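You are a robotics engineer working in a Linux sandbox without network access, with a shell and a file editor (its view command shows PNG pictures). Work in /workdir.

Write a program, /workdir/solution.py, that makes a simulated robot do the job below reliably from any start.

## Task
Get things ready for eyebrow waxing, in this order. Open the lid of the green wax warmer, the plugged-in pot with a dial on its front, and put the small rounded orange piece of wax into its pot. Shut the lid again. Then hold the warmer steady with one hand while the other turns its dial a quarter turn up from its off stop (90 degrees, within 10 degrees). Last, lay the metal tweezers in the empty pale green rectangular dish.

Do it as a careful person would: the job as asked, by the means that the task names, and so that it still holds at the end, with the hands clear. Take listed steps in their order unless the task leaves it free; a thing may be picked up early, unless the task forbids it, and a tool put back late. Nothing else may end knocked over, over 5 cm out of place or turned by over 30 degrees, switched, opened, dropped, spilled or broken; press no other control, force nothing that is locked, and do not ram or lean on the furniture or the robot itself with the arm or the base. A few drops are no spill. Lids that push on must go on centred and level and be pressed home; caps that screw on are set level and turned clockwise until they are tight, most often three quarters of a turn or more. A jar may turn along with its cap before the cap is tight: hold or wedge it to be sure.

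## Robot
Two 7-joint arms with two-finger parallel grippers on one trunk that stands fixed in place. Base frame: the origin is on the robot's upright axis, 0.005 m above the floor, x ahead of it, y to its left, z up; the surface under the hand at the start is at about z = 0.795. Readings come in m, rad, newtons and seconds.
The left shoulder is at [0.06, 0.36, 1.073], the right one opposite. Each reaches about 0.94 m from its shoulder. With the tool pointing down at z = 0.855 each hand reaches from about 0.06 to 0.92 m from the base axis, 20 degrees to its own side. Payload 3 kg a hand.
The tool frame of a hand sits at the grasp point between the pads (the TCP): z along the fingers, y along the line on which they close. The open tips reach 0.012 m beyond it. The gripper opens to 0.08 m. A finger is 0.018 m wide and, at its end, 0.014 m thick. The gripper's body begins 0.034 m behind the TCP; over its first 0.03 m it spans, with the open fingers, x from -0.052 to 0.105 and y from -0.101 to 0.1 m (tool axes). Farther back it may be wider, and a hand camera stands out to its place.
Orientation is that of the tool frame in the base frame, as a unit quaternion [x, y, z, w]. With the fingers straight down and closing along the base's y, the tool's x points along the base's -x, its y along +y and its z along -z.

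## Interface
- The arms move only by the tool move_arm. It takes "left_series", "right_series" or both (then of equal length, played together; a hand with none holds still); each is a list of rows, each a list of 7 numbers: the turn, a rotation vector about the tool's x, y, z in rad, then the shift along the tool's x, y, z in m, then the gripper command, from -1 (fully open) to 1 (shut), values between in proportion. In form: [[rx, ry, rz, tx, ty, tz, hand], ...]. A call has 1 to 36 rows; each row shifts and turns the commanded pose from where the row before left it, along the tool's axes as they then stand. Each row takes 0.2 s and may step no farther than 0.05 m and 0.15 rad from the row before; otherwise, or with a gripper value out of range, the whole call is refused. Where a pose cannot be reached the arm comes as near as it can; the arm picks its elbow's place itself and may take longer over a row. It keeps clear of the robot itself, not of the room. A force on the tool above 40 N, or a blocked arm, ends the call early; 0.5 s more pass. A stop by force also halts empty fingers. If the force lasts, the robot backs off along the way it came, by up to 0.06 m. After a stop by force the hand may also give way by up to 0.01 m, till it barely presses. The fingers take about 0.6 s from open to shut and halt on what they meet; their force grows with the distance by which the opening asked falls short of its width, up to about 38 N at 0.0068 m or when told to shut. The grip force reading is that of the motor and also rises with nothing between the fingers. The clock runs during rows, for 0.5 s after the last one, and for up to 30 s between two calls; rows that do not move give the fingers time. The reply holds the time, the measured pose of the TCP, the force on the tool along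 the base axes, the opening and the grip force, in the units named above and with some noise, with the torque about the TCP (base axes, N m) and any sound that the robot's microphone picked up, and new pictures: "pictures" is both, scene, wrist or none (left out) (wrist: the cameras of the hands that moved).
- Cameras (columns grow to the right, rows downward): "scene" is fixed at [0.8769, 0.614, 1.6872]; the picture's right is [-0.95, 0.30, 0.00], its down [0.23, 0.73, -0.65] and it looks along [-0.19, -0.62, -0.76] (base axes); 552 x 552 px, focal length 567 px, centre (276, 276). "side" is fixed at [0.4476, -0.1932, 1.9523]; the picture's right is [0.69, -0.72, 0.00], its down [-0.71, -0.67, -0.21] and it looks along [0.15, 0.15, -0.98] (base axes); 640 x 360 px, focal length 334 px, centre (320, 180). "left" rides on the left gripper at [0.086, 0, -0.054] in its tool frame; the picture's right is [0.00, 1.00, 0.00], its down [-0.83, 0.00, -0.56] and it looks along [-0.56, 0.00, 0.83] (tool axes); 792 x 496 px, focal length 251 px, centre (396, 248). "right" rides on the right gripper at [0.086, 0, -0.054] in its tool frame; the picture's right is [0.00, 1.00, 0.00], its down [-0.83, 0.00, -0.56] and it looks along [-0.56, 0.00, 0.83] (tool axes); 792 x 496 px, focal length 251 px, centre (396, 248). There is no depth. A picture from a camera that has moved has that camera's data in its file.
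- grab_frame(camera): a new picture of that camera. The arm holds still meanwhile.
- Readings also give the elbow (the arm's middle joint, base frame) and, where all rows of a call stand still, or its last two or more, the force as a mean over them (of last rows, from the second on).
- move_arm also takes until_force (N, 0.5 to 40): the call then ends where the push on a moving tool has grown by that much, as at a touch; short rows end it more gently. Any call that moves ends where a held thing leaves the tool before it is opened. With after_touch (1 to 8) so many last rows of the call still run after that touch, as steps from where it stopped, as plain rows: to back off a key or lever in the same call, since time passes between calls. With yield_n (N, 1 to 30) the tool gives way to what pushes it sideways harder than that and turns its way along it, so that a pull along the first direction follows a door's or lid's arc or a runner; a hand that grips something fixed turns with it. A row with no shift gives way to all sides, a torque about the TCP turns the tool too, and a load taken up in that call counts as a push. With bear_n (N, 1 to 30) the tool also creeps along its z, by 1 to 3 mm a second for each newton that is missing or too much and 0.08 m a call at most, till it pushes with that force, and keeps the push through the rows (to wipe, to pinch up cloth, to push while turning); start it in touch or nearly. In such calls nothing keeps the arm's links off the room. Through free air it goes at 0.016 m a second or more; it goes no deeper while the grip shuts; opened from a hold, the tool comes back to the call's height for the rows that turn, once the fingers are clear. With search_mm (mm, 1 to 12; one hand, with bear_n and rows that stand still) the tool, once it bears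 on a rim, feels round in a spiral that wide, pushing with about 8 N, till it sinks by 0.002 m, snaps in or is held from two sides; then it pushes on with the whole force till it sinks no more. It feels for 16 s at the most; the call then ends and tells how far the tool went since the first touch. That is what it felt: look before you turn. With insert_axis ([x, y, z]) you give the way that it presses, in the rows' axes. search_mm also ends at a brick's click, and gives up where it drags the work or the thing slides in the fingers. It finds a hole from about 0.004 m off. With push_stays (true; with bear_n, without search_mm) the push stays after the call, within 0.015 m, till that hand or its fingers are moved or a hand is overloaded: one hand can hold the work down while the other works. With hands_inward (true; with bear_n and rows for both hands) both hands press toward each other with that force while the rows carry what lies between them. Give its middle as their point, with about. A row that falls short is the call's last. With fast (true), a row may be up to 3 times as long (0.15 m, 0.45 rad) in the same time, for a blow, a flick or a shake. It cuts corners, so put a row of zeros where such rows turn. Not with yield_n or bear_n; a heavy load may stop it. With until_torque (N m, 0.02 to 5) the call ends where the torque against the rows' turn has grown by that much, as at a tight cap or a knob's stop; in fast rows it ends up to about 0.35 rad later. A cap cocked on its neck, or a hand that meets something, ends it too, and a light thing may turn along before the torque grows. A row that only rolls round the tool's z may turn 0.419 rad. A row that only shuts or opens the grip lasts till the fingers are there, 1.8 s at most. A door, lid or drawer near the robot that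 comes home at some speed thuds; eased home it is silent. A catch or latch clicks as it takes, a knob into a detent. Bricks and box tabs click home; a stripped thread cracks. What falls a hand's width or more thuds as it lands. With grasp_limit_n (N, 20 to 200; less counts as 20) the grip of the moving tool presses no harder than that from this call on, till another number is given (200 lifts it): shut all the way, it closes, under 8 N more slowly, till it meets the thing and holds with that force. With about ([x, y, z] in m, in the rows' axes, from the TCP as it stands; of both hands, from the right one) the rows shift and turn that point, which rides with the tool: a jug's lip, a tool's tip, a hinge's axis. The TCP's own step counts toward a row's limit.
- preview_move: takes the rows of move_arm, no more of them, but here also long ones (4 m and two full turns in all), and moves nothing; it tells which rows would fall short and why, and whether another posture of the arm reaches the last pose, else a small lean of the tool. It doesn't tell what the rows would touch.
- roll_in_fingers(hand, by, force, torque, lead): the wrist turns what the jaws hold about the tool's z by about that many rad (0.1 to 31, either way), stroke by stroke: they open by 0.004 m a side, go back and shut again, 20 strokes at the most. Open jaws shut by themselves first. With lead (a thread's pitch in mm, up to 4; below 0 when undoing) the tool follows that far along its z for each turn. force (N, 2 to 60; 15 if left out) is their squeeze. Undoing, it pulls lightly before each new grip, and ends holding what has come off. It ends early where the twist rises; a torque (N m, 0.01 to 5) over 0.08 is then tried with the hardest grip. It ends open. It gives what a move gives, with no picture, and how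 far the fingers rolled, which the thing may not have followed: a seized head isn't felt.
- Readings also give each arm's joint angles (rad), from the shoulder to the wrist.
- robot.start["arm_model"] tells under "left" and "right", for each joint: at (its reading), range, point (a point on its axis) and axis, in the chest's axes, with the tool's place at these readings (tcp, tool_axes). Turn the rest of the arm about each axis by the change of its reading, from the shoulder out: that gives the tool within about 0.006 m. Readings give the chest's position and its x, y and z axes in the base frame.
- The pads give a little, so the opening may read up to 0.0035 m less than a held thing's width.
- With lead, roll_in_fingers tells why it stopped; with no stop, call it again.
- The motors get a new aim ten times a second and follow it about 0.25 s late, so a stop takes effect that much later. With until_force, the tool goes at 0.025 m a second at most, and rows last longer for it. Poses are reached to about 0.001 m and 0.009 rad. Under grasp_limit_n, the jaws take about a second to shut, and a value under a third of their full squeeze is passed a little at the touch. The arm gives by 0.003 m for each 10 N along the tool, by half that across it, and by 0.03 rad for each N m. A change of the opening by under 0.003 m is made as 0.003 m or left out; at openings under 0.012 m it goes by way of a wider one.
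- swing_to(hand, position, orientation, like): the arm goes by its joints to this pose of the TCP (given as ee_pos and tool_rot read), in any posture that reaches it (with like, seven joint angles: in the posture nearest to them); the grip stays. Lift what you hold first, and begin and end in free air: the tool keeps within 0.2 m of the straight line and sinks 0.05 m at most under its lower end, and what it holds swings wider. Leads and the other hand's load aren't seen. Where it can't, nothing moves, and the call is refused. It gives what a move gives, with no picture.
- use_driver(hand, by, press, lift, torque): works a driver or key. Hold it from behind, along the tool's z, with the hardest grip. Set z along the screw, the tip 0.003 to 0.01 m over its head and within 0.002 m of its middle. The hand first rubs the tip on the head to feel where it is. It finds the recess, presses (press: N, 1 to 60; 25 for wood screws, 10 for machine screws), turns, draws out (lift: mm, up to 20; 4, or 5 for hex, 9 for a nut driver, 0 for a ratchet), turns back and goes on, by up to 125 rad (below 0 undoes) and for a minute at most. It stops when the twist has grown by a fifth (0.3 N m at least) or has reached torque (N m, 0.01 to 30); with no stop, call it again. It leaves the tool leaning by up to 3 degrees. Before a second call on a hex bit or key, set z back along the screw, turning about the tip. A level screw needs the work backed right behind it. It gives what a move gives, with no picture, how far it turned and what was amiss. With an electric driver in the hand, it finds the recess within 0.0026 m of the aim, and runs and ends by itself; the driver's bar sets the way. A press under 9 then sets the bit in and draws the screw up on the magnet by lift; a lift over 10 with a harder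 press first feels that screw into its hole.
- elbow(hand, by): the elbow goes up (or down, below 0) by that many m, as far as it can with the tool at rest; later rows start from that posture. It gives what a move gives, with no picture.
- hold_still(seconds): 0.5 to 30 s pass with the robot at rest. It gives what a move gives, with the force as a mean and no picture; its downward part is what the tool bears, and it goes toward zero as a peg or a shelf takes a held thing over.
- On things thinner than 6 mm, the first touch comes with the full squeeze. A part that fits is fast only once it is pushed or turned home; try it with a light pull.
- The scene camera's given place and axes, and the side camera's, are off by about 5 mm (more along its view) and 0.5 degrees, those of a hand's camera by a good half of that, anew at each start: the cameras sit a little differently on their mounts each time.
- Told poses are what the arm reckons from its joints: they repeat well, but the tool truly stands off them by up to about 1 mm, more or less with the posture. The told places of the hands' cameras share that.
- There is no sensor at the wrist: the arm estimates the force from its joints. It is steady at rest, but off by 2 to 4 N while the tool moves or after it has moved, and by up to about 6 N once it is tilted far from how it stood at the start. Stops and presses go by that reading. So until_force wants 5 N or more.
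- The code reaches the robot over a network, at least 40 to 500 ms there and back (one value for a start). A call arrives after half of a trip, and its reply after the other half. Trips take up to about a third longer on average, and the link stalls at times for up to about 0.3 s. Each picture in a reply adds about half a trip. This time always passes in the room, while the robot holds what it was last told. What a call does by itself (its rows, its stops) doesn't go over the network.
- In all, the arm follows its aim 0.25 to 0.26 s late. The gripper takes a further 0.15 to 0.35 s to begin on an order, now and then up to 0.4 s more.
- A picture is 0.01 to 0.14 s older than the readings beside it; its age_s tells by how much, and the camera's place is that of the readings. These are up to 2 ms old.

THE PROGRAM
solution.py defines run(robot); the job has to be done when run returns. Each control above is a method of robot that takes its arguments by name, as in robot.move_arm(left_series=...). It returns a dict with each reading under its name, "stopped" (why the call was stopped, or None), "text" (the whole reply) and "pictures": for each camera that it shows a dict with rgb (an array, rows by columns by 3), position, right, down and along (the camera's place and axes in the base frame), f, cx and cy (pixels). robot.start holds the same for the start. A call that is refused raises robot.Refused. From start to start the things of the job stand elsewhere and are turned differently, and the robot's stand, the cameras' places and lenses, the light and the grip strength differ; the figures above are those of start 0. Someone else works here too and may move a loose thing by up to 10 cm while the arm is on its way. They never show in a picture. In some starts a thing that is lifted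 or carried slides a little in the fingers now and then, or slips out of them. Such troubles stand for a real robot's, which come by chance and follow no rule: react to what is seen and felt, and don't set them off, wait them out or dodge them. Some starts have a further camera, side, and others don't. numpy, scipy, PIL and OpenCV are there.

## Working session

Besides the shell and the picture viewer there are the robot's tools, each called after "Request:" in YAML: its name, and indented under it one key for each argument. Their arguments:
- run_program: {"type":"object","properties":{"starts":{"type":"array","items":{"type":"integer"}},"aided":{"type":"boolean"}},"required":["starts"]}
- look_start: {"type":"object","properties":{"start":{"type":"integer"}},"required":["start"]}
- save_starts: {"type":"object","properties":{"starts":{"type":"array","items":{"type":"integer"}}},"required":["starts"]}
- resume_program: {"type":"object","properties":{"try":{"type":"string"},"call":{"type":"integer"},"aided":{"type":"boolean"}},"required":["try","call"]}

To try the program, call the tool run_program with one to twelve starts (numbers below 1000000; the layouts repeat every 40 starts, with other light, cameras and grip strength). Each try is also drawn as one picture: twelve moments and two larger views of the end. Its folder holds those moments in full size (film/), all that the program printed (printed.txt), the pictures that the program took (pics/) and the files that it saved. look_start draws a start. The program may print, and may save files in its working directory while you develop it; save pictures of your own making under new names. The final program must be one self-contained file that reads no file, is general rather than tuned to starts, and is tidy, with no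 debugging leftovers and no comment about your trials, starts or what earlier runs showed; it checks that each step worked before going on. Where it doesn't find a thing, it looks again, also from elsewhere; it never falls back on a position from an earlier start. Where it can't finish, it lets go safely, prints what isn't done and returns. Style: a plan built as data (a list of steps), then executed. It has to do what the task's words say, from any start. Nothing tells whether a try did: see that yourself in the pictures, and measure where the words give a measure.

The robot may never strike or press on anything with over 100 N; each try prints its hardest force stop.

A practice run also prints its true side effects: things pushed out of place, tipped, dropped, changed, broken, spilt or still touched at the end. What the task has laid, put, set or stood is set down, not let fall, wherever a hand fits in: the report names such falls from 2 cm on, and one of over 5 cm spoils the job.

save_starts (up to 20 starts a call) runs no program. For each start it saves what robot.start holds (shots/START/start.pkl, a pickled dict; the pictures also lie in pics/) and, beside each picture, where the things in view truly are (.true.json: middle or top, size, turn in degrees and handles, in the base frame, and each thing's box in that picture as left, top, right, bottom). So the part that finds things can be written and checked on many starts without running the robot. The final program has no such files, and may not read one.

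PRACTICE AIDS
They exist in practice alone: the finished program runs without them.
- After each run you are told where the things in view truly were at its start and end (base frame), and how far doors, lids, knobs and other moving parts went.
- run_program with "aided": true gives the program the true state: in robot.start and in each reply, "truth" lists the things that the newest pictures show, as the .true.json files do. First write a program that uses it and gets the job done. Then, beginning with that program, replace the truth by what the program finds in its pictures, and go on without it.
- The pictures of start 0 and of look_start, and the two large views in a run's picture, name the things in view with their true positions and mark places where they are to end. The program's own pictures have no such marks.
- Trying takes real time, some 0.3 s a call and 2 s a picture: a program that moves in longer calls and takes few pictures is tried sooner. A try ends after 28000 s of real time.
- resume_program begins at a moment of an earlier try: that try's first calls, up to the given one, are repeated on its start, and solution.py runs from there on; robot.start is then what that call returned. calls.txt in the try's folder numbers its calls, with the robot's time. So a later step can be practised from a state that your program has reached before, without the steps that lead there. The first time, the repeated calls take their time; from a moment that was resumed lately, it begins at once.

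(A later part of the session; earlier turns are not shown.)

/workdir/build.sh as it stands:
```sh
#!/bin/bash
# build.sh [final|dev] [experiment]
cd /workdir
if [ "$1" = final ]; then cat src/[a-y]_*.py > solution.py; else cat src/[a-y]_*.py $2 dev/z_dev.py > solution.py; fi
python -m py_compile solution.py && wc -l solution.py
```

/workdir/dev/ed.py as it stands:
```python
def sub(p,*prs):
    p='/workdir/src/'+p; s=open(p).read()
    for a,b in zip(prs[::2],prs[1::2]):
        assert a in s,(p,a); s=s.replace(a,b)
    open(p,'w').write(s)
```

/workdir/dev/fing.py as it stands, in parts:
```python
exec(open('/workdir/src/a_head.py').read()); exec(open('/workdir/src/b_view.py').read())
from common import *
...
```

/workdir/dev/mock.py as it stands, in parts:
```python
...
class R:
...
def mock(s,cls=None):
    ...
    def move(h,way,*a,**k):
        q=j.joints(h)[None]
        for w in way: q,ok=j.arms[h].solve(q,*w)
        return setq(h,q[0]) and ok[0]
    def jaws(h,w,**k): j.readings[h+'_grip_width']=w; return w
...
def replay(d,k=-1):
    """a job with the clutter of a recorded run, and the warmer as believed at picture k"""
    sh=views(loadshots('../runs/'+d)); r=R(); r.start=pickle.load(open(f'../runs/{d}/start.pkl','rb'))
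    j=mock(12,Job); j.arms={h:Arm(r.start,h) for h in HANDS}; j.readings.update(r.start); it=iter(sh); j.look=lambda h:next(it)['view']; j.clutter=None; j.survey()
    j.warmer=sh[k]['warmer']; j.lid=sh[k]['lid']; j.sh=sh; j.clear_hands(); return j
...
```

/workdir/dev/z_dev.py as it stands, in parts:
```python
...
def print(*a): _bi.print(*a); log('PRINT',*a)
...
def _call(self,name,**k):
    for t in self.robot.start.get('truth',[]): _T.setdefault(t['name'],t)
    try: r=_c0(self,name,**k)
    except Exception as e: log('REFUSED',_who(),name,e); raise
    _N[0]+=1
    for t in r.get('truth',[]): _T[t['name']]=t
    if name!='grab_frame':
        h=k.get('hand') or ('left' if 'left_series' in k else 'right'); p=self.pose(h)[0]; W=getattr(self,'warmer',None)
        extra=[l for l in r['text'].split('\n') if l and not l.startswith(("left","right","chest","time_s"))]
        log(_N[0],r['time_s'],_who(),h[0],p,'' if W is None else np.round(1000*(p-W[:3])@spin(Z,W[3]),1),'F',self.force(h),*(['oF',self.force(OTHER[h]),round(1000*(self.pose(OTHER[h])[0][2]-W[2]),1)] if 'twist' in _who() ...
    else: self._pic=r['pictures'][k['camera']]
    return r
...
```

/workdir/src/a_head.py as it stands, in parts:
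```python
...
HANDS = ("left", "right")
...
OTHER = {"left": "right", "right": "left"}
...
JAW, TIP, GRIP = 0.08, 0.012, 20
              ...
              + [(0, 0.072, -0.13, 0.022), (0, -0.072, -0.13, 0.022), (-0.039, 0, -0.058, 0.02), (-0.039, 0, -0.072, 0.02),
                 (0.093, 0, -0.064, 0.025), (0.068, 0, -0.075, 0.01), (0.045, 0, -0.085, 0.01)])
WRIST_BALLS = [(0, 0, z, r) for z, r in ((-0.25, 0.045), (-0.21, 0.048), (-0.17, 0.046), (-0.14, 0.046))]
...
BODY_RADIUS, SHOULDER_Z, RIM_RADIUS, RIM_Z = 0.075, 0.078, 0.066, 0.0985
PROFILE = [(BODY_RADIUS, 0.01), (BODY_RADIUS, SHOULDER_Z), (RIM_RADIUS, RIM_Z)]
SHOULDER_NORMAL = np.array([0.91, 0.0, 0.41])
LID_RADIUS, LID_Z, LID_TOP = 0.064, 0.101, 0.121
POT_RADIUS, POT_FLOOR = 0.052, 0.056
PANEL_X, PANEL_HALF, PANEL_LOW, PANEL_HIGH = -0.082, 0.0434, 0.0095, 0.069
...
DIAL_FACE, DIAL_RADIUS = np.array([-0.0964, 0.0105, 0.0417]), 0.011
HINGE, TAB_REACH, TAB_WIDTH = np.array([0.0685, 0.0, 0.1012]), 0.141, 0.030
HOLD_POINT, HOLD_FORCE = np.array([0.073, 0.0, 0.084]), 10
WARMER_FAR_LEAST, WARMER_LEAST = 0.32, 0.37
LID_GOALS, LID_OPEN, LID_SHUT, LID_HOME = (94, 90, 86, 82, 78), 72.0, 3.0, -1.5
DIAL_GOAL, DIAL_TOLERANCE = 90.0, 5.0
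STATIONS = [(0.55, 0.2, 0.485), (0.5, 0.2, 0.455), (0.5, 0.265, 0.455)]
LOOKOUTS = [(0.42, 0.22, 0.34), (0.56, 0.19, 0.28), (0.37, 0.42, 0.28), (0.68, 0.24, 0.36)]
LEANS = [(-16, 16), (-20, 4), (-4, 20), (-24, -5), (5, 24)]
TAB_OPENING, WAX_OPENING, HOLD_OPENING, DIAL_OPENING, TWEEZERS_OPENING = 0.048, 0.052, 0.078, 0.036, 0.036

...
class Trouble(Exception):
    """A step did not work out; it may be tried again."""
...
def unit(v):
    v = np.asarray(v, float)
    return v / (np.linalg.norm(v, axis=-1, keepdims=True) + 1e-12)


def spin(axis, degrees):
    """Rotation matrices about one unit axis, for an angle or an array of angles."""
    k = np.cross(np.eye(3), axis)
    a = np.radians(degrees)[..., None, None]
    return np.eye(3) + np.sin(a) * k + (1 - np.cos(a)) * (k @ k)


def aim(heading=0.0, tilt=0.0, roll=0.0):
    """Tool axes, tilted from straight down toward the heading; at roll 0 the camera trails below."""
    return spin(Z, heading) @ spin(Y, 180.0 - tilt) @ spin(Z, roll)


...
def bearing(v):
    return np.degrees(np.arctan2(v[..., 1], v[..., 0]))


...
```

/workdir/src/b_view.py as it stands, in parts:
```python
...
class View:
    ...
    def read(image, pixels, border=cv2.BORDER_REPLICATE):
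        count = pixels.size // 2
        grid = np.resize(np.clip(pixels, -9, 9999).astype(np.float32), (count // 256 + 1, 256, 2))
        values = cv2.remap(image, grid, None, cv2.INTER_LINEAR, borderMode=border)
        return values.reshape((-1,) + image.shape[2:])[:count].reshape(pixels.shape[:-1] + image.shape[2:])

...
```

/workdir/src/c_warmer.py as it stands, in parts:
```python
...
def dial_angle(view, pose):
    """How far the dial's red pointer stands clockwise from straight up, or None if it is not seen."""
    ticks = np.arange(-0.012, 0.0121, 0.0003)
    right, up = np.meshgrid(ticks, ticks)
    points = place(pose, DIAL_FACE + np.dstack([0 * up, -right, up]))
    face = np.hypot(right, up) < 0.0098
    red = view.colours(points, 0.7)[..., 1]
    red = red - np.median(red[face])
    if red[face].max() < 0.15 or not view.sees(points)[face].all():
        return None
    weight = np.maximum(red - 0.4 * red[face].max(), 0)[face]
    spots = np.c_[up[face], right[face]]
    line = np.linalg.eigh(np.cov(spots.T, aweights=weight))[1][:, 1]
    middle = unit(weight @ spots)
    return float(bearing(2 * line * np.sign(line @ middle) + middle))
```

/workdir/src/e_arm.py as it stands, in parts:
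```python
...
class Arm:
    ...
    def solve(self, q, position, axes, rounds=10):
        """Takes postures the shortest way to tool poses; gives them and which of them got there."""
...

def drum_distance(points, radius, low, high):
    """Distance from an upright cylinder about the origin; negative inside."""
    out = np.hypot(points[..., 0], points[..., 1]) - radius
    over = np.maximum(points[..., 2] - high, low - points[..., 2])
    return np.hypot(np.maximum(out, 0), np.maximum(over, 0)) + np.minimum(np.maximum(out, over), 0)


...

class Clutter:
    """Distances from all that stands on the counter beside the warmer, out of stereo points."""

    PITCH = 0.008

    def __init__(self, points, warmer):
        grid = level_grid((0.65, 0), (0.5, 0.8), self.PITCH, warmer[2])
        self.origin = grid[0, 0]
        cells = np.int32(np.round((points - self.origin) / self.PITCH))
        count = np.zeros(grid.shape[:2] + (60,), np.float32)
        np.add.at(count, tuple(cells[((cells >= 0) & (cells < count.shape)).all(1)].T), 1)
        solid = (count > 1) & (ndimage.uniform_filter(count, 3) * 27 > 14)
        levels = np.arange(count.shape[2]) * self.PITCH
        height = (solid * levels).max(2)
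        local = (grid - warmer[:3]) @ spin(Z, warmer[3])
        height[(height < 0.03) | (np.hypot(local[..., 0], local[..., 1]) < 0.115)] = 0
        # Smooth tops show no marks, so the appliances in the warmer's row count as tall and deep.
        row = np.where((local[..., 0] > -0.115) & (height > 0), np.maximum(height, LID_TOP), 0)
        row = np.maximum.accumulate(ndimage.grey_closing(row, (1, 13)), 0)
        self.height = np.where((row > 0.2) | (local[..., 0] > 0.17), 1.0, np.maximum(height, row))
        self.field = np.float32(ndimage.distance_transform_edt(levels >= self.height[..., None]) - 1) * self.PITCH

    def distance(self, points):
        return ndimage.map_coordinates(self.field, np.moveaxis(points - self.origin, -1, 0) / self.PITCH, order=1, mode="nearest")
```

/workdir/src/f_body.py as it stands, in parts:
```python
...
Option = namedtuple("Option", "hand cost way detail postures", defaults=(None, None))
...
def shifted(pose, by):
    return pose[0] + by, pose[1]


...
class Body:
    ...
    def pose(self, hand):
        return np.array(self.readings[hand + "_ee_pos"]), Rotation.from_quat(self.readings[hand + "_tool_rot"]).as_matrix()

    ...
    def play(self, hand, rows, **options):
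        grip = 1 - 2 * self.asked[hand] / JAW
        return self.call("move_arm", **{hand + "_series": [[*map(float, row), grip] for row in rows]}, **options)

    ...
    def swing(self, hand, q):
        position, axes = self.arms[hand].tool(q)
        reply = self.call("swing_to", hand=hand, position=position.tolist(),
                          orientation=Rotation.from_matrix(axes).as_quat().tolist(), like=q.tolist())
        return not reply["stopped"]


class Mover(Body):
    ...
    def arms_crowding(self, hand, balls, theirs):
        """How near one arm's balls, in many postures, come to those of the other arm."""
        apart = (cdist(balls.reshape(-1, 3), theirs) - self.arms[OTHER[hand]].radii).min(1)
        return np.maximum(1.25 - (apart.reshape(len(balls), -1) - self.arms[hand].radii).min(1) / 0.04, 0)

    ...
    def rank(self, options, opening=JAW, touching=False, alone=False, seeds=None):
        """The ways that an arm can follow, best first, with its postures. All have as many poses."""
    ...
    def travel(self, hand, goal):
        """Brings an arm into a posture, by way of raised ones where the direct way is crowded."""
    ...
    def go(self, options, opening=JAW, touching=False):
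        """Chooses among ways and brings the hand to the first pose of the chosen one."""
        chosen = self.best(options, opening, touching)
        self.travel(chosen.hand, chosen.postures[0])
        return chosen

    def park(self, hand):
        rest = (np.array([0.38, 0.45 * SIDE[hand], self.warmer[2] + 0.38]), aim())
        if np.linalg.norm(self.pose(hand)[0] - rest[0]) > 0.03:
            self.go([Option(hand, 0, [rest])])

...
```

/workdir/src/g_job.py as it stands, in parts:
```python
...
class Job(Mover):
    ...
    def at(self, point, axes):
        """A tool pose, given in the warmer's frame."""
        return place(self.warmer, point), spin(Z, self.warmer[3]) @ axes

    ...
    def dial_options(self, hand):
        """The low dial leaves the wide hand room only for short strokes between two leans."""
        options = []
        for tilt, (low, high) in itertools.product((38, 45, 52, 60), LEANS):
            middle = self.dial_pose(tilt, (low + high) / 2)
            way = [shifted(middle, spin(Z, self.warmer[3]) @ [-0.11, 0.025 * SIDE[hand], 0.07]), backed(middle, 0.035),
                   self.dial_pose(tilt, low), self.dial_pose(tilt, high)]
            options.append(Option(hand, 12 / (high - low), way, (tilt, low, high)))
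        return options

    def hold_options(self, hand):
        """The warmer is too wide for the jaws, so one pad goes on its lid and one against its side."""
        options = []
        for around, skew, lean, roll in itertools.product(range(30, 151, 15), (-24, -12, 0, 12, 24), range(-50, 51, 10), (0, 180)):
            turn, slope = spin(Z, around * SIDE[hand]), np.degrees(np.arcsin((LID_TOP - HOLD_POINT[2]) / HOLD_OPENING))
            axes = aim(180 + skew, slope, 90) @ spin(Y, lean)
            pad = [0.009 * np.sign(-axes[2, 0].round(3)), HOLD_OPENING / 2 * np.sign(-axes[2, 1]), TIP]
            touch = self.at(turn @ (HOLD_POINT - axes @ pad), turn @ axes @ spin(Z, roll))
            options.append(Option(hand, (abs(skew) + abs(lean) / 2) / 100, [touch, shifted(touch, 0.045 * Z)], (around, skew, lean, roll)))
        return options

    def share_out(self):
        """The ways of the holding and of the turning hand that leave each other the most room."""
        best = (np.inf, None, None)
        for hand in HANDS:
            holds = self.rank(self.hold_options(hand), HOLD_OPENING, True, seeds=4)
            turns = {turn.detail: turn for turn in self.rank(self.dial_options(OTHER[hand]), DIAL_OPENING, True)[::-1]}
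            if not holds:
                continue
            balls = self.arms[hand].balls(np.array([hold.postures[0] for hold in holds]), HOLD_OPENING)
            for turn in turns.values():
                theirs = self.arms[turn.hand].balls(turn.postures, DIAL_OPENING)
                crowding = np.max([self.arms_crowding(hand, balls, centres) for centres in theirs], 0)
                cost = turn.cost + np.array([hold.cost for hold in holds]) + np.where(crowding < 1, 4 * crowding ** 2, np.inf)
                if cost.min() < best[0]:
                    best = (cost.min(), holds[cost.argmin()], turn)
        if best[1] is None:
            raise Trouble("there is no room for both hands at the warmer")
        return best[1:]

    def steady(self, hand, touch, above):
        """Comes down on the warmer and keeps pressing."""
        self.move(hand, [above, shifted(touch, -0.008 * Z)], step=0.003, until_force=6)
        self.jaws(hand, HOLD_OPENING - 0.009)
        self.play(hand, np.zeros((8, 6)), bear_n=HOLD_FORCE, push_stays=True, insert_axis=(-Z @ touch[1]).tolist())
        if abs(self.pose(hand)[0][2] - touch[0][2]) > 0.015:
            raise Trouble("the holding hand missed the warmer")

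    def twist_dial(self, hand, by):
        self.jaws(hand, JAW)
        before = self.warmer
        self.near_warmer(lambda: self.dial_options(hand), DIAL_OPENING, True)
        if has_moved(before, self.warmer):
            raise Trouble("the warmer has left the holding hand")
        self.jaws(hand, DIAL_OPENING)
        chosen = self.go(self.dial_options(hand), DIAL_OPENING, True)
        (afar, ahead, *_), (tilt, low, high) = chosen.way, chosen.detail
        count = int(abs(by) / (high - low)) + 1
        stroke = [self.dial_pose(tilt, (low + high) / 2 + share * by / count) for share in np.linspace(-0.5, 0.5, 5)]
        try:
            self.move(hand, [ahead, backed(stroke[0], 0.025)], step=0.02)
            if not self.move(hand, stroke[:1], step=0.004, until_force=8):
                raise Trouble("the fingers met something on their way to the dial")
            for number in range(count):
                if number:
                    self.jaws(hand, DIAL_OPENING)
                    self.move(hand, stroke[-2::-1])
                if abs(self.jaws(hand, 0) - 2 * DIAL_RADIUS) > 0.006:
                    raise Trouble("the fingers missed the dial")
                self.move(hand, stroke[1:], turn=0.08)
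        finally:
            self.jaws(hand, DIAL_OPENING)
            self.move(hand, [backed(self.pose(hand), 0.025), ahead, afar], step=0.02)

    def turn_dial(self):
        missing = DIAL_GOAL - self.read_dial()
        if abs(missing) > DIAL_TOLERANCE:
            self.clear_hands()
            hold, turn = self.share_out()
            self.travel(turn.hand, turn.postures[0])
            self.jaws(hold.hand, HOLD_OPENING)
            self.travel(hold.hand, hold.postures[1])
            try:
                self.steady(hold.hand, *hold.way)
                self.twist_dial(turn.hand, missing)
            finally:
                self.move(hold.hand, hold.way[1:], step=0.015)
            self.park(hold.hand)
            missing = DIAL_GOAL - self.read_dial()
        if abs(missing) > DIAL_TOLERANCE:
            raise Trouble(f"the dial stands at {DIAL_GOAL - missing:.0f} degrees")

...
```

View /workdir/dev/m.jpg

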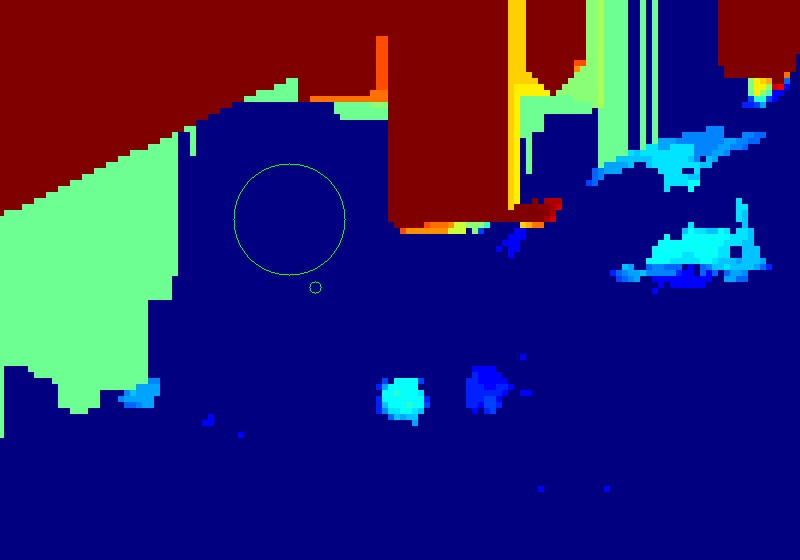

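```bash
cd /workdir/dev; cat > /tmp/p.py <<'E'
from ed import sub
sub('c_warmer.py','''    middle = unit(weight @ spots)
    return float(bearing(2 * line * np.sign(line @ middle) + middle))''','''    return float(bearing(line * np.sign(weight @ spots @ line)))''')
sub('e_arm.py','local = (grid - warmer[:3]) @ spin(Z, warmer[3])','local = grid - warmer[:3]')
s=open('/workdir/src/g_job.py').read()
a=s.index('    def hold_options'); b=s.index('    def twist_dial')
s=s[:a]+'''    def hold_options(self, hand):
        """The warmer is too wide for the jaws, so one pad goes on its lid and one against its side."""
        options, slope = [], np.degrees(np.arcsin((LID_TOP - HOLD_POINT[2]) / JAW))
        places = [side * around for side in (1, -1) for around in range(30, 151, 15)]
        for around, skew, lean, roll in itertools.product(places, (-24, -12, 0, 12, 24), range(-50, 51, 10), (0, 180)):
            turn, axes = spin(Z, around), aim(180 + skew, slope, 90) @ spin(Y, lean)
            pad = [0.009 * np.sign(-axes[2, 0].round(3)), JAW / 2 * np.sign(-axes[2, 1]), TIP]
            touch = self.at(turn @ (HOLD_POINT - axes @ pad), turn @ axes @ spin(Z, roll))
            options.append(Option(hand, (abs(skew) + abs(lean) / 2) / 100, [touch, shifted(touch, 0.045 * Z)], (around, skew, lean, roll)))
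        return options

    def share_out(self):
        """The ways of the holding and of the turning hand that leave each other the most room."""
        least, pair = np.inf, None
        for hand in HANDS:
            holds = self.rank(self.hold_options(hand), JAW, True, seeds=5)
            balls = self.arms[hand].balls(np.reshape([hold.postures[0] for hold in holds], (-1, 7)), JAW)
            for turn in self.rank(self.dial_options(OTHER[hand]), DIAL_OPENING, True):
                cost = turn.cost + np.array([hold.cost for hold in holds])
                open_to = np.flatnonzero(cost < least)
                if not open_to.size:
                    break
                crowding = np.max([self.arms_crowding(hand, balls[open_to], theirs)
                                   for theirs in self.arms[turn.hand].balls(turn.postures, DIAL_OPENING)], 0)
                cost = cost[open_to] + np.where(crowding < 0.9, 4 * crowding ** 2, np.inf)
                if cost.min() < least:
                    least, pair = cost.min(), (holds[open_to[cost.argmin()]], turn)
        if pair is None:
            raise Trouble("there is no room for both hands at the warmer")
        return pair

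    def steady(self, hand, touch, above):
        """Presses one pad on the lid, closes the other against the side, and keeps pressing."""
        self.move(hand, [above, shifted(touch, -0.008 * Z)], step=0.003, until_force=6)
        for opening in (JAW, HOLD_OPENING):
            self.jaws(hand, opening)
            self.play(hand, np.zeros((8, 6)), bear_n=HOLD_FORCE, push_stays=True, insert_axis=(-Z @ touch[1]).tolist())
        if abs(self.pose(hand)[0][2] - touch[0][2]) > 0.012:
            raise Trouble("the holding hand missed the warmer")

'''+s[b:]
open('/workdir/src/g_job.py','w').write(s)
sub('g_job.py','self.jaws(hold.hand, HOLD_OPENING)','self.jaws(hold.hand, JAW)','self.twist_dial(turn.hand, missing)','self.twist_dial(turn.hand, missing * DIAL_GIVE)')
sub('a_head.py','0.048, 0.052, 0.078,','0.048, 0.052, 0.067,','[0.073, 0.0, 0.084]','[0.0735, 0.0, 0.082]','DIAL_GOAL, DIAL_TOLERANCE = 90.0, 5.0','DIAL_GOAL, DIAL_TOLERANCE, DIAL_GIVE = 90.0, 5.0, 1.03')
E
PYTHONPATH=. python /tmp/p.py
sed -i "s/'w',self.opening(h),/'w',self.opening(h),*([self.readings[h+'_finger_force']] if 'steady' in _who() else []),/" z_dev.py
cat > tp.py <<'E'
from mock import *
for s in sys.argv[1:]:
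    s,*yaw=s.split(':'); j=replay(s) if '_' in s else mock(int(s),Job)
    if yaw: j.warmer[3]=float(yaw[0])
    print(s,j.warmer,end=' ')
    j.lid=0; t=time.time()
    try:
        h,u=j.share_out(); print('| hold',h.hand,round(h.cost,1),h.detail,u.detail,round(time.time()-t),end=' '); j.travel(u.hand,u.postures[0]); j.jaws(h.hand,JAW); j.travel(h.hand,h.postures[1]); j.swing(h.hand,h.postures[0]); g=u.hand
        o=j.go(j.dial_options(g),.036,True); print(o.detail,j.crowding(g,o.postures,.036,True).max(0),j.crowding(h.hand,h.postures,JAW,True).max(0)); j.swing(h.hand,h.postures[1]); j.park(h.hand)
    except Trouble as e: print(e)
E
(python tp.py 013_start33 013_start0 013_start0:25 013_start0:-25 011_start11:-25 011_start11:20 > /tmp/a.txt & python tp.py 013_start12 013_start12:-25 013_start12:30 38 38:-30 6:-25 > /tmp/b.txt; wait; cat /tmp/a.txt /tmp/b.txt)
```

```text
013_start33 [ 0.85  0.14  0.8  27.17] there is no room for both hands at the warmer
013_start0 [ 0.88  0.03  0.8  -1.11] | hold right 2.9 (-120, 24, -10, 180) (60, -24, -5) 16 (60, -24, -5) [0.   0.   0.35 0.33] [0.68 0.69 0.   0.  ]
013_start0 [ 0.88  0.03  0.8  25.  ] | hold left 1.0 (120, 12, -40, 180) (45, 5, 24) 9 (45, 5, 24) [0.97 0.57 0.72 0.4 ] [0.25 0.   0.   0.  ]
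013_start0 [  0.88   0.03   0.8  -25.  ] | hold right 1.7 (-120, 24, 10, 0) (60, -24, -5) 11 (60, -24, -5) [0.22 0.94 0.35 0.32] [0.65 0.   0.   0.  ]
011_start11 [  0.88  -0.05   0.79 -25.  ] | hold right 0.9 (-105, 12, -10, 180) (60, -24, -5) 13 (60, -24, -5) [0.37 0.76 0.35 0.  ] [0.  0.2 0.  0. ]
011_start11 [ 0.88 -0.05  0.79 20.  ] | hold left 1.4 (120, 24, -40, 180) (45, 5, 24) 6 (45, 5, 24) [0.91 0.93 0.72 0.6 ] [0.26 0.4  0.   0.  ]
013_start12 [0.81 0.02 0.79 4.2 ] | hold left 1.3 (30, 12, 30, 180) (52, -20, 4) 9 (52, -20, 4) [0.21 0.08 0.   0.29] [0.   0.47 0.   0.  ]
013_start12 [  0.81   0.02   0.79 -25.  ] | hold left 2.1 (75, 24, 20, 0) (45, 5, 24) 7 (45, 5, 24) [0.08 0.98 0.72 0.57] [0.   0.7  0.11 0.  ]
013_start12 [ 0.81  0.02  0.79 30.  ] | hold left 2.4 (30, 24, 10, 0) (45, -20, 4) 13 (45, -24, -5) [0.73 0.52 0.09 0.  ] [0.   0.81 0.   0.  ]
38 [ 0.85 -0.12  0.81 -6.92] | hold right 2.3 (-105, 12, -20, 180) (60, -24, -5) 16 (60, -24, -5) [0.   0.01 0.35 0.19] [0.53 0.66 0.   0.  ]
38 [  0.85  -0.12   0.81 -30.  ] | hold right 1.4 (-120, 24, 0, 180) (60, -24, -5) 15 (60, -24, -5) [0.41 0.84 0.35 0.26] [0.   0.53 0.   0.  ]
6 [  0.79  -0.13   0.8  -25.  ] | hold right 1.5 (-120, 24, 0, 180) (60, -24, -5) 23 (60, -24, -5) [0.08 0.48 0.35 0.29] [0.2  0.52 0.   0.  ]
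```

```bash
cd /workdir/dev; python - <<'E'
from mock import *
j=replay('013_start33'); print(j.warmer, j.arms['right'].low, j.arms['right'].high)
for h in HANDS:
  arm=j.arms[h]
  for o in j.dial_options(h):
    q=np.random.default_rng(1).uniform(arm.low,arm.high,size=(300,7)); ok=True; W=[]
    for p in o.way[::-1]:
        q,r=arm.solve(q,*p,40); ok=ok&r; W.append(np.c_[j.crowding(h,q,DIAL_OPENING,True),1.15-np.minimum(q-arm.low,arm.high-q).min(1)/.25])
    W=np.array(W); m=np.where(ok,W.max((0,2)),9); i=m.argmin()
    if m[i]<1: print(h,o.detail,ok.sum(),W[:,i].max(0),q[i])
E
```

```text
[ 0.85  0.14  0.8  27.17] [-2.86 -1.73 -2.86  0.1  -2.86 -0.58 -3.65] [2.86 1.73 2.86 3.04 2.86 3.12 2.08]
left (38, -16, 16) 110 [ 0.14  0.    0.68  0.   -1.84] [ 0.58  0.44 -0.09  1.99 -1.06  0.59 -1.28]
left (38, -20, 4) 111 [ 0.    0.    0.94  0.   -2.39] [ 0.26  0.43  0.23  2.02 -1.32  0.55 -1.05]
left (38, -4, 20) 109 [ 0.19  0.    0.97  0.   -2.26] [ 0.57  0.47 -0.03  1.93 -1.    0.74 -1.41]
left (45, -16, 16) 114 [ 0.55  0.    0.27  0.   -1.59] [-0.28  0.68  0.95  1.98 -1.66  1.08 -1.04]
left (45, -20, 4) 111 [ 0.38  0.    0.12  0.   -0.57] [-1.65 -0.78  2.09  2.15 -0.29  0.11 -1.58]
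left (45, -4, 20) 107 [ 0.61  0.1   0.53  0.   -1.56] [-0.23  0.71  0.95  1.93 -1.6   1.21 -1.18]
left (45, -24, -5) 113 [ 0.29  0.    0.14  0.   -0.28] [-1.65 -0.8   2.08  2.19 -0.22 -0.02 -1.55]
left (45, 5, 24) 106 [ 0.66  0.34  0.79  0.   -2.17] [ 0.78  0.51 -0.22  1.91 -1.04  0.82 -1.39]
left (52, -16, 16) 106 [ 0.98  0.06  0.    0.   -0.81] [-1.6  -0.83  2.05  2.09 -0.54  0.24 -1.39]
left (52, -20, 4) 110 [ 0.8   0.04  0.    0.   -0.53] [-1.58 -0.87  2.    2.14 -0.54  0.1  -1.27]
left (52, -24, -5) 111 [ 0.7   0.02  0.    0.   -0.26] [-1.56 -0.92  1.97  2.17 -0.52 -0.03 -1.18]
right (38, -20, 4) 48 [0.93 0.38 0.94 0.   0.37] [ 1.13  0.71 -0.52  1.88  0.62  0.02 -3.45]
```

```bash
cd /workdir/dev; cat > /tmp/p.py <<'E'
from ed import sub
s=open('/workdir/src/e_arm.py').read()
a=s.index('def drum_distance'); b=s.index('class Clutter')
s=s[:a]+'''def drum_distance(points, low, profile):
    """Distance from an upright drum that tapers between two (radius, z) at its top; negative inside."""
    (wide, shoulder), (narrow, high) = profile
    out, z = np.hypot(points[..., 0], points[..., 1]) - wide, points[..., 2]
    over, normal = np.maximum(z - high, low - z), unit([high - shoulder, wide - narrow])
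    drum = np.hypot(np.maximum(out, 0), np.maximum(over, 0)) + np.minimum(np.maximum(out, over), 0)
    return np.maximum(drum, out * normal[0] + (z - shoulder) * normal[1])


def box_distance(points, low, high):
    return np.linalg.norm(points - np.clip(points, low, high), axis=-1)


def warmer_distance(points, pose, lid):
    local = (points - pose[:3]) @ spin(Z, pose[3])
    on_lid = (local - HINGE) @ spin(Y, lid) + HINGE
    return np.min([drum_distance(local, 0, PROFILE[1:]), drum_distance(on_lid, RIM_Z, LID_PROFILE),
                   box_distance(on_lid, *TAB_BOX), box_distance(local, [PANEL_X, -PANEL_HALF, 0], [0, PANEL_HALF, PANEL_HIGH]),
                   np.linalg.norm(local - DIAL_FACE - 0.007 * X, axis=-1) - 0.013], 0)


'''+s[b:]
open('/workdir/src/e_arm.py','w').write(s)
sub('a_head.py','SHOULDER_NORMAL = np.array([0.91, 0.0, 0.41])\n','',
'POT_RADIUS, POT','LID_PROFILE, TAB_BOX = [(0.065, 0.103), (0.044, LID_TOP)], ([-0.079, -0.015, 0.099], [-0.06, 0.015, 0.104])\nPOT_RADIUS, POT',
'(0.093, 0, -0.064, 0.025), (0.068','(0.08, 0.013, -0.052, 0.008), (0.08, -0.013, -0.052, 0.008),\n                 (0.093, 0, -0.064, 0.025), (0.068',
'[(-16, 16), (-20, 4)','[(-16, 16), (-12, 12), (-20, 4)')
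sub('g_job.py','(38, 45, 52, 60), LEANS','(30, 34, 39, 45, 52, 60), LEANS')
E
PYTHONPATH=. python /tmp/p.py
(python tp.py 013_start33 013_start0 013_start0:25 013_start0:-25 011_start11 011_start11:20 > /tmp/a.txt & python tp.py 013_start12 013_start12:-25 013_start12:30 38 33 6 > /tmp/b.txt; wait; cat /tmp/a.txt /tmp/b.txt)
```

```text
013_start33 [ 0.85  0.14  0.8  27.17] there is no room for both hands at the warmer
013_start0 [ 0.88  0.03  0.8  -1.11] | hold right 2.9 (-120, 24, -10, 180) (60, -24, -5) 15 (60, -24, -5) [0.   0.   0.35 0.33] [0.68 0.69 0.   0.  ]
013_start0 [ 0.88  0.03  0.8  25.  ] there is no room for both hands at the warmer
013_start0 [  0.88   0.03   0.8  -25.  ] | hold right 1.7 (-120, 24, 10, 0) (60, -24, -5) 10 (60, -24, -5) [0.22 0.94 0.35 0.32] [0.65 0.   0.   0.  ]
011_start11 [ 0.88 -0.05  0.79 -0.12] | hold right 1.7 (-105, 0, -20, 180) (60, -24, -5) 14 (60, -24, -5) [0.08 0.56 0.35 0.34] [0.25 0.6  0.   0.2 ]
011_start11 [ 0.88 -0.05  0.79 20.  ] | hold left 1.4 (120, 24, -40, 180) (45, 5, 24) 5 (45, 5, 24) [0.91 0.93 0.   0.6 ] [0.26 0.4  0.   0.  ]
013_start12 [0.81 0.02 0.79 4.2 ] | hold left 1.3 (30, 12, 30, 180) (52, -20, 4) 10 (52, -20, 4) [0.21 0.08 0.   0.29] [0.   0.47 0.   0.  ]
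013_start12 [  0.81   0.02   0.79 -25.  ] | hold left 2.1 (75, 24, 20, 0) (45, 5, 24) 7 (45, 5, 24) [0.05 0.98 0.   0.57] [0.  0.7 0.  0. ]
013_start12 [ 0.81  0.02  0.79 30.  ] | hold left 0.9 (120, 12, -40, 180) (39, 5, 24) 12 (39, 5, 24) [0.65 0.38 0.   0.35] [0.16 0.   0.   0.  ]
38 [ 0.85 -0.12  0.81 -6.92] | hold right 2.3 (-105, 12, -20, 180) (60, -24, -5) 15 (60, -24, -5) [0.3  0.01 0.35 0.19] [0.53 0.66 0.   0.  ]
33 [ 0.85  0.14  0.8  25.1 ] | hold left 4.1 (30, 12, 20, 0) (34, -24, -5) 9 (34, -24, -5) [0.48 0.21 0.27 0.51] [0.   0.98 0.   0.  ]
6 [ 0.79 -0.13  0.8  -6.11] | hold right 2.3 (-105, 12, -20, 180) (60, -24, -5) 17 (60, -24, -5) [0.18 0.09 0.35 0.19] [0.51 0.67 0.   0.  ]
```

```bash
cd /workdir/dev; cat > t33.py <<'E'
from mock import *
j=replay('013_start33')
h='right'; arm=j.arms[h]
for o in j.dial_options(h)[:18]:
    q=np.random.default_rng(1).uniform(arm.low,arm.high,size=(300,7)); ok=True; W=[]; Q=[]
    for p in o.way:
        q,r=arm.solve(q,*p,40); ok=ok&r; Q.append(q); W.append(np.c_[j.crowding(h,q,DIAL_OPENING,True),1.15-np.minimum(q-arm.low,arm.high-q).min(1)/.25])
    W=np.array(W); m=np.where(ok,W.max((0,2))+.1*W.max(0).clip(0).sum(1),9); i=m.argmin()
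    k=W[:,i,0].argmax(); b=arm.balls(Q[k][i][None],.036)[0]; d=(j.clutter.distance(b)-arm.radii)[arm.links]; dw=(warmer_distance(b,j.warmer,0)-arm.radii)[arm.links]
    print(o.detail,ok.sum(),W[:,i].max(0)[[0,1,2,4]],k,d.argmin(),d.min().round(3),b[d.argmin()]-[0,0,.797],dw.min().round(3))
E
python t33.py
```

```text
(30, -16, 16) 55 [ 0.73  0.1   1.58 -1.  ] 3 11 0.019 [ 0.61 -0.01  0.17] 0.059
(30, -12, 12) 55 [ 0.67  0.1   1.52 -0.02] 3 12 0.021 [0.61 0.01 0.18] 0.06
(30, -20, 4) 63 [ 0.54  0.08  1.27 -1.38] 3 11 0.027 [0.6  0.01 0.17] 0.061
(30, -4, 20) 49 [ 0.8   0.12  1.57 -0.76] 3 11 0.016 [ 0.61 -0.02  0.17] 0.059
(30, -24, -5) 75 [ 0.38  0.07  1.19 -0.04] 3 12 0.033 [0.59 0.04 0.18] 0.061
(30, 5, 24) 40 [ 0.87  0.16  1.56 -0.49] 3 12 0.013 [ 0.65 -0.06  0.15] 0.059
(34, -16, 16) 51 [0.79 0.24 0.68 0.74] 3 12 0.016 [0.6  0.01 0.17] 0.064
(34, -12, 12) 51 [0.77 0.24 0.66 0.65] 3 12 0.017 [0.6  0.02 0.17] 0.065
(34, -20, 4) 61 [0.64 0.23 0.55 0.65] 3 12 0.022 [0.59 0.03 0.17] 0.066
(34, -4, 20) 46 [0.87 0.26 0.7  0.89] 3 12 0.013 [0.6  0.01 0.17] 0.064
(34, -24, -5) 65 [0.59 0.22 0.3  0.54] 3 12 0.025 [0.58 0.04 0.16] 0.066
(34, 5, 24) 44 [1.06 0.3  0.71 0.48] 3 12 0.006 [ 0.61 -0.01  0.16] 0.064
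(39, -16, 16) 48 [0.98 0.43 0.   0.95] 3 12 0.009 [0.59 0.02 0.15] 0.071
(39, -12, 12) 48 [0.99 0.43 0.   0.79] 3 12 0.008 [0.58 0.02 0.15] 0.071
(39, -20, 4) 53 [0.89 0.41 0.   0.9 ] 3 12 0.012 [0.58 0.03 0.15] 0.072
(39, -4, 20) 43 [1.05 0.45 0.   1.13] 3 12 0.006 [0.59 0.01 0.16] 0.07
(39, -24, -5) 59 [0.84 0.4  0.   0.86] 3 12 0.014 [0.57 0.04 0.15] 0.072
(39, 5, 24) 40 [1.16 0.47 0.   1.15] 3 12 0.002 [0.59 0.   0.15] 0.07
```

```bash
cd /workdir/dev; cat > t33.py <<'E'
from mock import *
j=replay('013_start33')
for n in (8,24,60):
    T=j.rank(j.dial_options('right'),DIAL_OPENING,True,seeds=n); print(n,len(T),[(t.detail,round(t.cost,1)) for t in T[:3]])
H=j.rank(j.hold_options('left'),JAW,True,seeds=5); balls=j.arms['left'].balls(np.array([h.postures[0] for h in H]),JAW)
for t in T[:4]:
    c=np.array([j.arms_crowding('left',balls,b) for b in j.arms['right'].balls(t.postures,DIAL_OPENING)]); i=(4*c.max(0)**2+[h.cost for h in H]+99*(c.max(0)>.9)).argmin(); print(t.detail,t.postures[0],H[i].detail,H[i].cost,c[:,i])
E
python t33.py
```

```text
8 3 [((34, -24, -5), np.float64(2.5)), ((34, -24, -5), np.float64(2.6)), ((34, -20, 4), np.float64(3.3))]
24 12 [((34, -24, -5), np.float64(2.7)), ((34, -24, -5), np.float64(3.0)), ((34, -20, 4), np.float64(3.2))]
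60 40 [((34, -24, -5), np.float64(2.5)), ((34, -24, -5), np.float64(2.5)), ((34, -24, -5), np.float64(2.5))]
(34, -24, -5) [ 0.73  0.6  -0.2   1.82 -0.82  0.22 -2.34] (105, 0, -30, 0) 2.7561792678990944 [0.   0.9  1.06 0.69]
(34, -24, -5) [ 0.7   0.6  -0.18  1.82 -0.85  0.23 -2.32] (105, 0, -30, 0) 2.7561792678990944 [0.   0.9  1.06 0.69]
(34, -24, -5) [ 0.67  0.6  -0.15  1.81 -0.89  0.24 -2.3 ] (105, 0, -30, 0) 2.7561792678990944 [0.   0.9  1.06 0.69]
(34, -24, -5) [ 0.81  0.61 -0.3   1.84 -0.7   0.19 -2.42] (105, 0, -30, 0) 2.7561792678990944 [0.   0.9  1.06 0.69]
```

```bash
cd /workdir/dev; python - <<'E'
from ed import sub
sub('a_head.py','[0.0735, 0.0, 0.082]','[0.07, 0.0, 0.089]','0.048, 0.052, 0.067,','0.048, 0.052, 0.069,')
sub('g_job.py','(-24, -12, 0, 12, 24), range','(-30, -15, 0, 15, 30), range')
E
sed -i 's/for t in T\[:4\]/for t in list({t.detail:t for t in T[::-1]}.values())/; s/in (8,24,60)/in (24,)/' t33.py; python t33.py
```

```text
24 12 [((34, -24, -5), np.float64(2.7)), ((34, -24, -5), np.float64(3.0)), ((34, -20, 4), np.float64(3.2))]
(34, -12, 12) [ 0.36  0.61  0.16  1.85 -0.75  0.13 -2.43] (120, 15, -50, 180) 1.9723995603559077 [0.   0.61 0.61 0.17]
(34, -20, 4) [ 1.13  0.7  -0.55  1.87  0.48  0.12 -3.33] (30, 30, 20, 0) 2.376269641542503 [0.   0.18 0.69 0.37]
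(34, -24, -5) [ 0.53  0.6   0.02  1.79 -1.04  0.3  -2.22] (30, 15, 20, 0) 2.796445217777479 [0.   0.12 0.54 0.57]
```

```bash
cd /workdir/dev; python - <<'E'
from ed import sub
sub('g_job.py','self.dial_options(OTHER[hand]), DIAL_OPENING, True):','self.dial_options(OTHER[hand]), DIAL_OPENING, True, seeds=20):')
E
cd ..; ./build.sh dev
```

```text
1257 solution.py
```

Request:
run_program:
  starts: [33,32,3,18]
  aided: true

```text
start 33: the program ran to its end; ended at 274 s after 133 calls; force stops 0; side effects: none; picture: runs/014_start33/film.png
truly, at the start (base frame, m): wax warmer lid middle [0.852, 0.139, 0.905], turned to -0.0 degrees (shut 0.0, open 100.0); wax block middle [0.576, 0.227, 0.806], turned -85.0 degrees; wax warmer middle [0.849, 0.138, 0.846], turned -65.0 degrees; wax warmer dial middle [0.767, 0.11, 0.838], turned to 0.0 degrees (shut 0.0, open 140.0); tweezers middle [0.533, 0.133, 0.8], turned 142.0 degrees; wax dish middle [0.445, -0.256, 0.806], turned 14.0 degrees; dabber dish middle [0.617, -0.013, 0.887], slid to -0.0 (shut 0.0, open 0.004); gel pot lid middle [0.621, -0.123, 0.823], turned -88.0 degrees; polish remover dabber middle [0.617, -0.013, 0.838], turned -88.0 degrees; makeup mirror head middle [0.866, -0.113, 1.029], turned to 0.0 degrees (shut 0.0, open 40.0); first false fingernail middle [0.624, -0.191, 0.816], turned -88.0 degrees; second false fingernail middle [0.625, -0.207, 0.816], turned -88.0 degrees; gel polish pot middle [0.621, -0.123, 0.808], turned -88.0 degrees; third false fingernail middle [0.625, -0.223, 0.816], turned -88.0 degrees; fourth false fingernail middle [0.626, -0.239, 0.816], turned -88.0 degrees; fifth false fingernail middle [0.627, -0.255, 0.816], turned -88.0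 degrees
truly, at the end (base frame, m): wax warmer lid middle [0.854, 0.141, 0.905], turned to -0.0 degrees (shut 0.0, open 100.0); wax block middle [41.28, 19.397, -99.994], turned -143.0 degrees; wax warmer middle [0.851, 0.14, 0.846], turned -63.0 degrees; wax warmer dial middle [0.77, 0.11, 0.838], turned to 93.2 degrees (shut 0.0, open 140.0); tweezers middle [0.446, -0.255, 0.804], turned 105.0 degrees; wax dish middle [0.445, -0.256, 0.806], turned 14.0 degrees; spare toothbrush head middle [0.583, 0.541, 0.835], turned -88.0 degrees; spare toothbrush head middle [0.582, 0.571, 0.835], turned -88.0 degrees; hot roller middle [0.621, 0.422, 0.828], turned -88.0 degrees; hot roller middle [0.625, 0.342, 0.828], turned -88.0 degrees
truly, parts that move: wax warmer lid turns from 0 (shut) to 100 (open) degrees: -0 at the start, -0 to 92.9 on the way, -0 at the end; wax warmer dial turns from 0 (shut) to 140 (open) degrees: 0 at the start, 0 to 93.3 on the way, 93.2 at the end; dabber dish slides from 0 (shut) to 4 (open) mm: -0 at the start, -0 to -0 on the way, -0 at the end; makeup mirror head turns from 0 (shut) to 40 (open) degrees: 0 at the start, 0 to 0 on the way, 0 at the end; roller set switch turns from -11 (shut) to 11 (open) degrees: -11 at the start, -11 to -11 on the way, -11 at the end; roller set lid turns from 0 (shut) to 92 (open) degrees: -0 at the start, -0 to -0 on the way, -0 at the end; mirror light button slides from 0 (shut) to 2 (open) mm: -0 at the start, -0 to -0 on the way, -0 at the end; nail care drawer slides from 0 (shut) to 425 (open) mm: 0 at the start, 0 to 0 on the way, 0 at the end
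Done.

start 32: the program ran to its end; ended at 204 s after 92 calls; force stops 0; side effects: wax pot was pushed out of place; picture: runs/014_start32/film.png
truly, at the start (base frame, m): wax warmer lid middle [0.859, -0.105, 0.92], turned to 12.9 degrees (shut 0.0, open 100.0); wax block middle [0.667, -0.093, 0.805], turned 68.0 degrees; wax warmer middle [0.852, -0.105, 0.845], turned -96.0 degrees; wax warmer dial middle [0.768, -0.086, 0.837], turned to 0.0 degrees (shut 0.0, open 140.0); tweezers middle [0.362, -0.129, 0.799], turned 20.0 degrees; wax dish middle [0.487, -0.17, 0.805], turned -27.0 degrees; dabber dish middle [0.619, -0.211, 0.886], slid to -0.0 (shut 0.0, open 0.004); hot roller middle [0.687, 0.218, 0.827], turned -96.0 degrees; hot roller middle [0.679, 0.139, 0.827], turned -96.0 degrees; hot roller middle [0.729, 0.174, 0.827], turned -96.0 degrees; spare toothbrush head middle [0.667, 0.342, 0.834], turned -96.0 degrees; hot roller middle [0.738, 0.253, 0.827], turned -96.0 degrees; spare toothbrush head middle [0.67, 0.372, 0.834], turned -96.0 degrees; makeup mirror head middle [0.851, -0.346, 1.028], turned to 0.0 degrees (shut 0.0, open 40.0); roller set lid middle [0.885, 0.183, 0.887], turned to -0.0 degrees (shut 0.0, open 92.0); gel pot lid middle [0.607, -0.32, 0.823], turned -96.0 degrees
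truly, at the end (base frame, m): wax warmer lid middle [0.906, -0.11, 0.905], turned to -0.0 degrees (shut 0.0, open 100.0); wax block middle [0.912, -0.107, 0.855], turned 65.0 degrees; wax warmer middle [0.903, -0.11, 0.845], turned -95.0 degrees; wax warmer dial middle [0.818, -0.092, 0.837], turned to 0.0 degrees (shut 0.0, open 140.0); tweezers middle [0.362, -0.129, 0.799], turned 20.0 degrees; wax dish middle [0.487, -0.17, 0.805], turned -27.0 degrees; fifth false fingernail middle [0.593, -0.452, 0.816], turned -96.0 degrees; fourth false fingernail middle [0.595, -0.436, 0.816], turned -96.0 degrees; third false fingernail middle [0.597, -0.42, 0.816], turned -96.0 degrees; second false fingernail middle [0.598, -0.404, 0.816], turned -96.0 degrees; first false fingernail middle [0.6, -0.388, 0.816], turned -96.0 degrees; press-on nail stand middle [0.597, -0.42, 0.805], turned -96.0 degrees; gel pot lid middle [0.607, -0.32, 0.823], turned -96.0 degrees; dabber dish middle [0.619, -0.211, 0.886], slid to -0.0 (shut 0.0, open 0.004); fifth false fingernail middle [0.643, -0.457, 0.816], turned -96.0 degrees; fourth false fingernail middle [0.645, -0.441, 0.816], turned -96.0 degrees
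truly, parts that move: wax warmer lid turns from 0 (shut) to 100 (open) degrees: 12.9 at the start, -0 to 81.1 on the way, -0 at the end; wax warmer dial turns from 0 (shut) to 140 (open) degrees: 0 at the start, 0 to 0 on the way, 0 at the end; dabber dish slides from 0 (shut) to 4 (open) mm: -0 at the start, -0 to -0 on the way, -0 at the end; makeup mirror head turns from 0 (shut) to 40 (open) degrees: 0 at the start, 0 to 0 on the way, 0 at the end; roller set lid turns from 0 (shut) to 92 (open) degrees: -0 at the start, -0 to -0 on the way, -0 at the end; mirror light button slides from 0 (shut) to 2 (open) mm: -0 at the start, -0 to -0 on the way, -0 at the end; roller set switch turns from -11 (shut) to 11 (open) degrees: -11 at the start, -11 to -11 on the way, -11 at the end; nail care drawer slides from 0 (shut) to 425 (open) mm: 0 at the start, 0 to 0 on the way, 0 at the end
hold the warmer and turn its dial a quarter turn: there is no room for both hands at the warmer
hold the warmer and turn its dial a quarter turn: there is no room for both hands at the warmer
hold the warmer and turn its dial a quarter turn: there is no room for both hands at the warmer
hold the warmer and turn its dial a quarter turn: there is no room for both hands at the warmer
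Not done: hold the warmer and turn its dial a quarter turn; lay the tweezers in the dish; take the hands away

start 3: the program ran to its end; ended at 391 s after 169 calls; force stops 0; side effects: none; picture: runs/014_start3/film.png
truly, at the start (base frame, m): wax warmer lid middle [0.85, 0.025, 0.915], turned to -0.0 degrees (shut 0.0, open 100.0); wax block middle [0.715, 0.067, 0.815], turned 124.0 degrees; wax warmer middle [0.847, 0.025, 0.855], turned -88.0 degrees; wax warmer dial middle [0.761, 0.032, 0.847], turned to 0.0 degrees (shut 0.0, open 140.0); tweezers middle [0.408, -0.062, 0.809], turned 50.0 degrees; wax dish middle [0.488, -0.362, 0.815], turned -133.0 degrees; hot roller middle [0.641, 0.242, 0.837], turned -88.0 degrees; hot roller middle [0.686, 0.283, 0.837], turned -88.0 degrees; hot roller middle [0.638, 0.322, 0.837], turned -88.0 degrees; roller set lid middle [0.839, 0.315, 0.896], turned to -0.0 degrees (shut 0.0, open 92.0); hot roller middle [0.683, 0.363, 0.837], turned -88.0 degrees; roller set switch middle [0.765, 0.242, 0.827], turned to -11.0 degrees (shut -11.0, open 11.0); dabber dish middle [0.631, -0.113, 0.896], slid to -0.0 (shut 0.0, open 0.004); spare toothbrush head middle [0.6, 0.441, 0.844], turned -88.0 degrees; gel pot lid middle [0.635, -0.223, 0.833], turned -88.0 degrees; hot roller set middle [0.84, 0.315, 0.829], turned -88.0 degrees
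truly, at the end (base frame, m): wax warmer lid middle [0.851, 0.026, 0.915], turned to 0.1 degrees (shut 0.0, open 100.0); wax block middle [41.388, 19.098, -99.985], turned 127.0 degrees; wax warmer middle [0.848, 0.026, 0.855], turned -87.0 degrees; wax warmer dial middle [0.762, 0.032, 0.847], turned to 90.6 degrees (shut 0.0, open 140.0); tweezers middle [0.487, -0.363, 0.813], turned -40.0 degrees; wax dish middle [0.488, -0.362, 0.815], turned -133.0 degrees; spare toothbrush head middle [0.599, 0.471, 0.844], turned -88.0 degrees; spare toothbrush head middle [0.6, 0.441, 0.844], turned -88.0 degrees
truly, parts that move: wax warmer lid turns from 0 (shut) to 100 (open) degrees: -0 at the start, -0 to 93.1 on the way, 0.1 at the end; wax warmer dial turns from 0 (shut) to 140 (open) degrees: 0 at the start, 0 to 95.5 on the way, 90.6 at the end; roller set lid turns from 0 (shut) to 92 (open) degrees: -0 at the start, -0 to -0 on the way, -0 at the end; roller set switch turns from -11 (shut) to 11 (open) degrees: -11 at the start, -11 to -11 on the way, -11 at the end; dabber dish slides from 0 (shut) to 4 (open) mm: -0 at the start, -0 to -0 on the way, -0 at the end; makeup mirror head turns from 0 (shut) to 40 (open) degrees: 0 at the start, 0 to 0 on the way, 0 at the end; mirror light button slides from 0 (shut) to 2 (open) mm: -0 at the start, -0 to -0 on the way, -0 at the end; nail care drawer slides from 0 (shut) to 425 (open) mm: 0 at the start, 0 to 0 on the way, 0 at the end
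hold the warmer and turn its dial a quarter turn: the dial stands at 95 degrees
Done.

start 18: the program ran to its end; ended at 261 s after 138 calls; force stops 0; side effects: none; picture: runs/014_start18/film.png
truly, at the start (base frame, m): wax warmer lid middle [0.845, 0.082, 0.925], turned to 17.0 degrees (shut 0.0, open 100.0); wax block middle [0.686, 0.207, 0.806], turned -64.0 degrees; wax warmer middle [0.837, 0.081, 0.846], turned -84.0 degrees; wax warmer dial middle [0.751, 0.083, 0.838], turned to 0.0 degrees (shut 0.0, open 140.0); tweezers middle [0.352, 0.257, 0.8], turned -28.0 degrees; wax dish middle [0.497, -0.376, 0.806], turned -131.0 degrees; makeup mirror head middle [0.884, -0.156, 1.029], turned to 0.0 degrees (shut 0.0, open 40.0); dabber dish middle [0.629, -0.07, 0.887], slid to -0.0 (shut 0.0, open 0.004); nail polish bottle middle [0.981, -0.178, 1.364], turned -81.0 degrees; polish remover dabber middle [0.629, -0.07, 0.838], turned -84.0 degrees; nail polish bottle middle [0.992, -0.225, 1.364], turned -88.0 degrees; gel pot lid middle [0.64, -0.179, 0.824], turned -84.0 degrees; nail polish bottle middle [0.997, -0.272, 1.364], turned -87.0 degrees; gel polish pot middle [0.64, -0.179, 0.808], turned -84.0 degrees; first false fingernail middle [0.647, -0.247, 0.817], turned -84.0 degrees; first false fingernail middle [0.696, -0.242, 0.817], turned -84.0 degrees
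truly, at the end (base frame, m): wax warmer lid middle [0.889, 0.087, 0.906], turned to 0.3 degrees (shut 0.0, open 100.0); wax block middle [40.183, 21.511, -99.994], turned -176.0 degrees; wax warmer middle [0.886, 0.087, 0.846], turned -85.0 degrees; wax warmer dial middle [0.8, 0.09, 0.838], turned to 92.6 degrees (shut 0.0, open 140.0); tweezers middle [0.499, -0.374, 0.804], turned -41.0 degrees; wax dish middle [0.497, -0.376, 0.806], turned -131.0 degrees; spare toothbrush head middle [0.566, 0.482, 0.835], turned -84.0 degrees; spare toothbrush head middle [0.563, 0.512, 0.835], turned -84.0 degrees; hot roller middle [0.611, 0.364, 0.828], turned -84.0 degrees; hot roller middle [0.654, 0.409, 0.828], turned -84.0 degrees
truly, parts that move: wax warmer lid turns from 0 (shut) to 100 (open) degrees: 17 at the start, 0 to 79 on the way, 0.3 at the end; wax warmer dial turns from 0 (shut) to 140 (open) degrees: 0 at the start, 0 to 92.6 on the way, 92.6 at the end; makeup mirror head turns from 0 (shut) to 40 (open) degrees: 0 at the start, 0 to 0 on the way, 0 at the end; dabber dish slides from 0 (shut) to 4 (open) mm: -0 at the start, -0 to -0 on the way, -0 at the end; roller set switch turns from -11 (shut) to 11 (open) degrees: -11 at the start, -11 to -11 on the way, -11 at the end; roller set lid turns from 0 (shut) to 92 (open) degrees: -0 at the start, -0 to -0 on the way, -0 at the end; mirror light button slides from 0 (shut) to 2 (open) mm: -0 at the start, -0 to -0 on the way, -0 at the end; nail care drawer slides from 0 (shut) to 425 (open) mm: 0 at the start, 0 to 0 on the way, 0 at the end
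Done.
```

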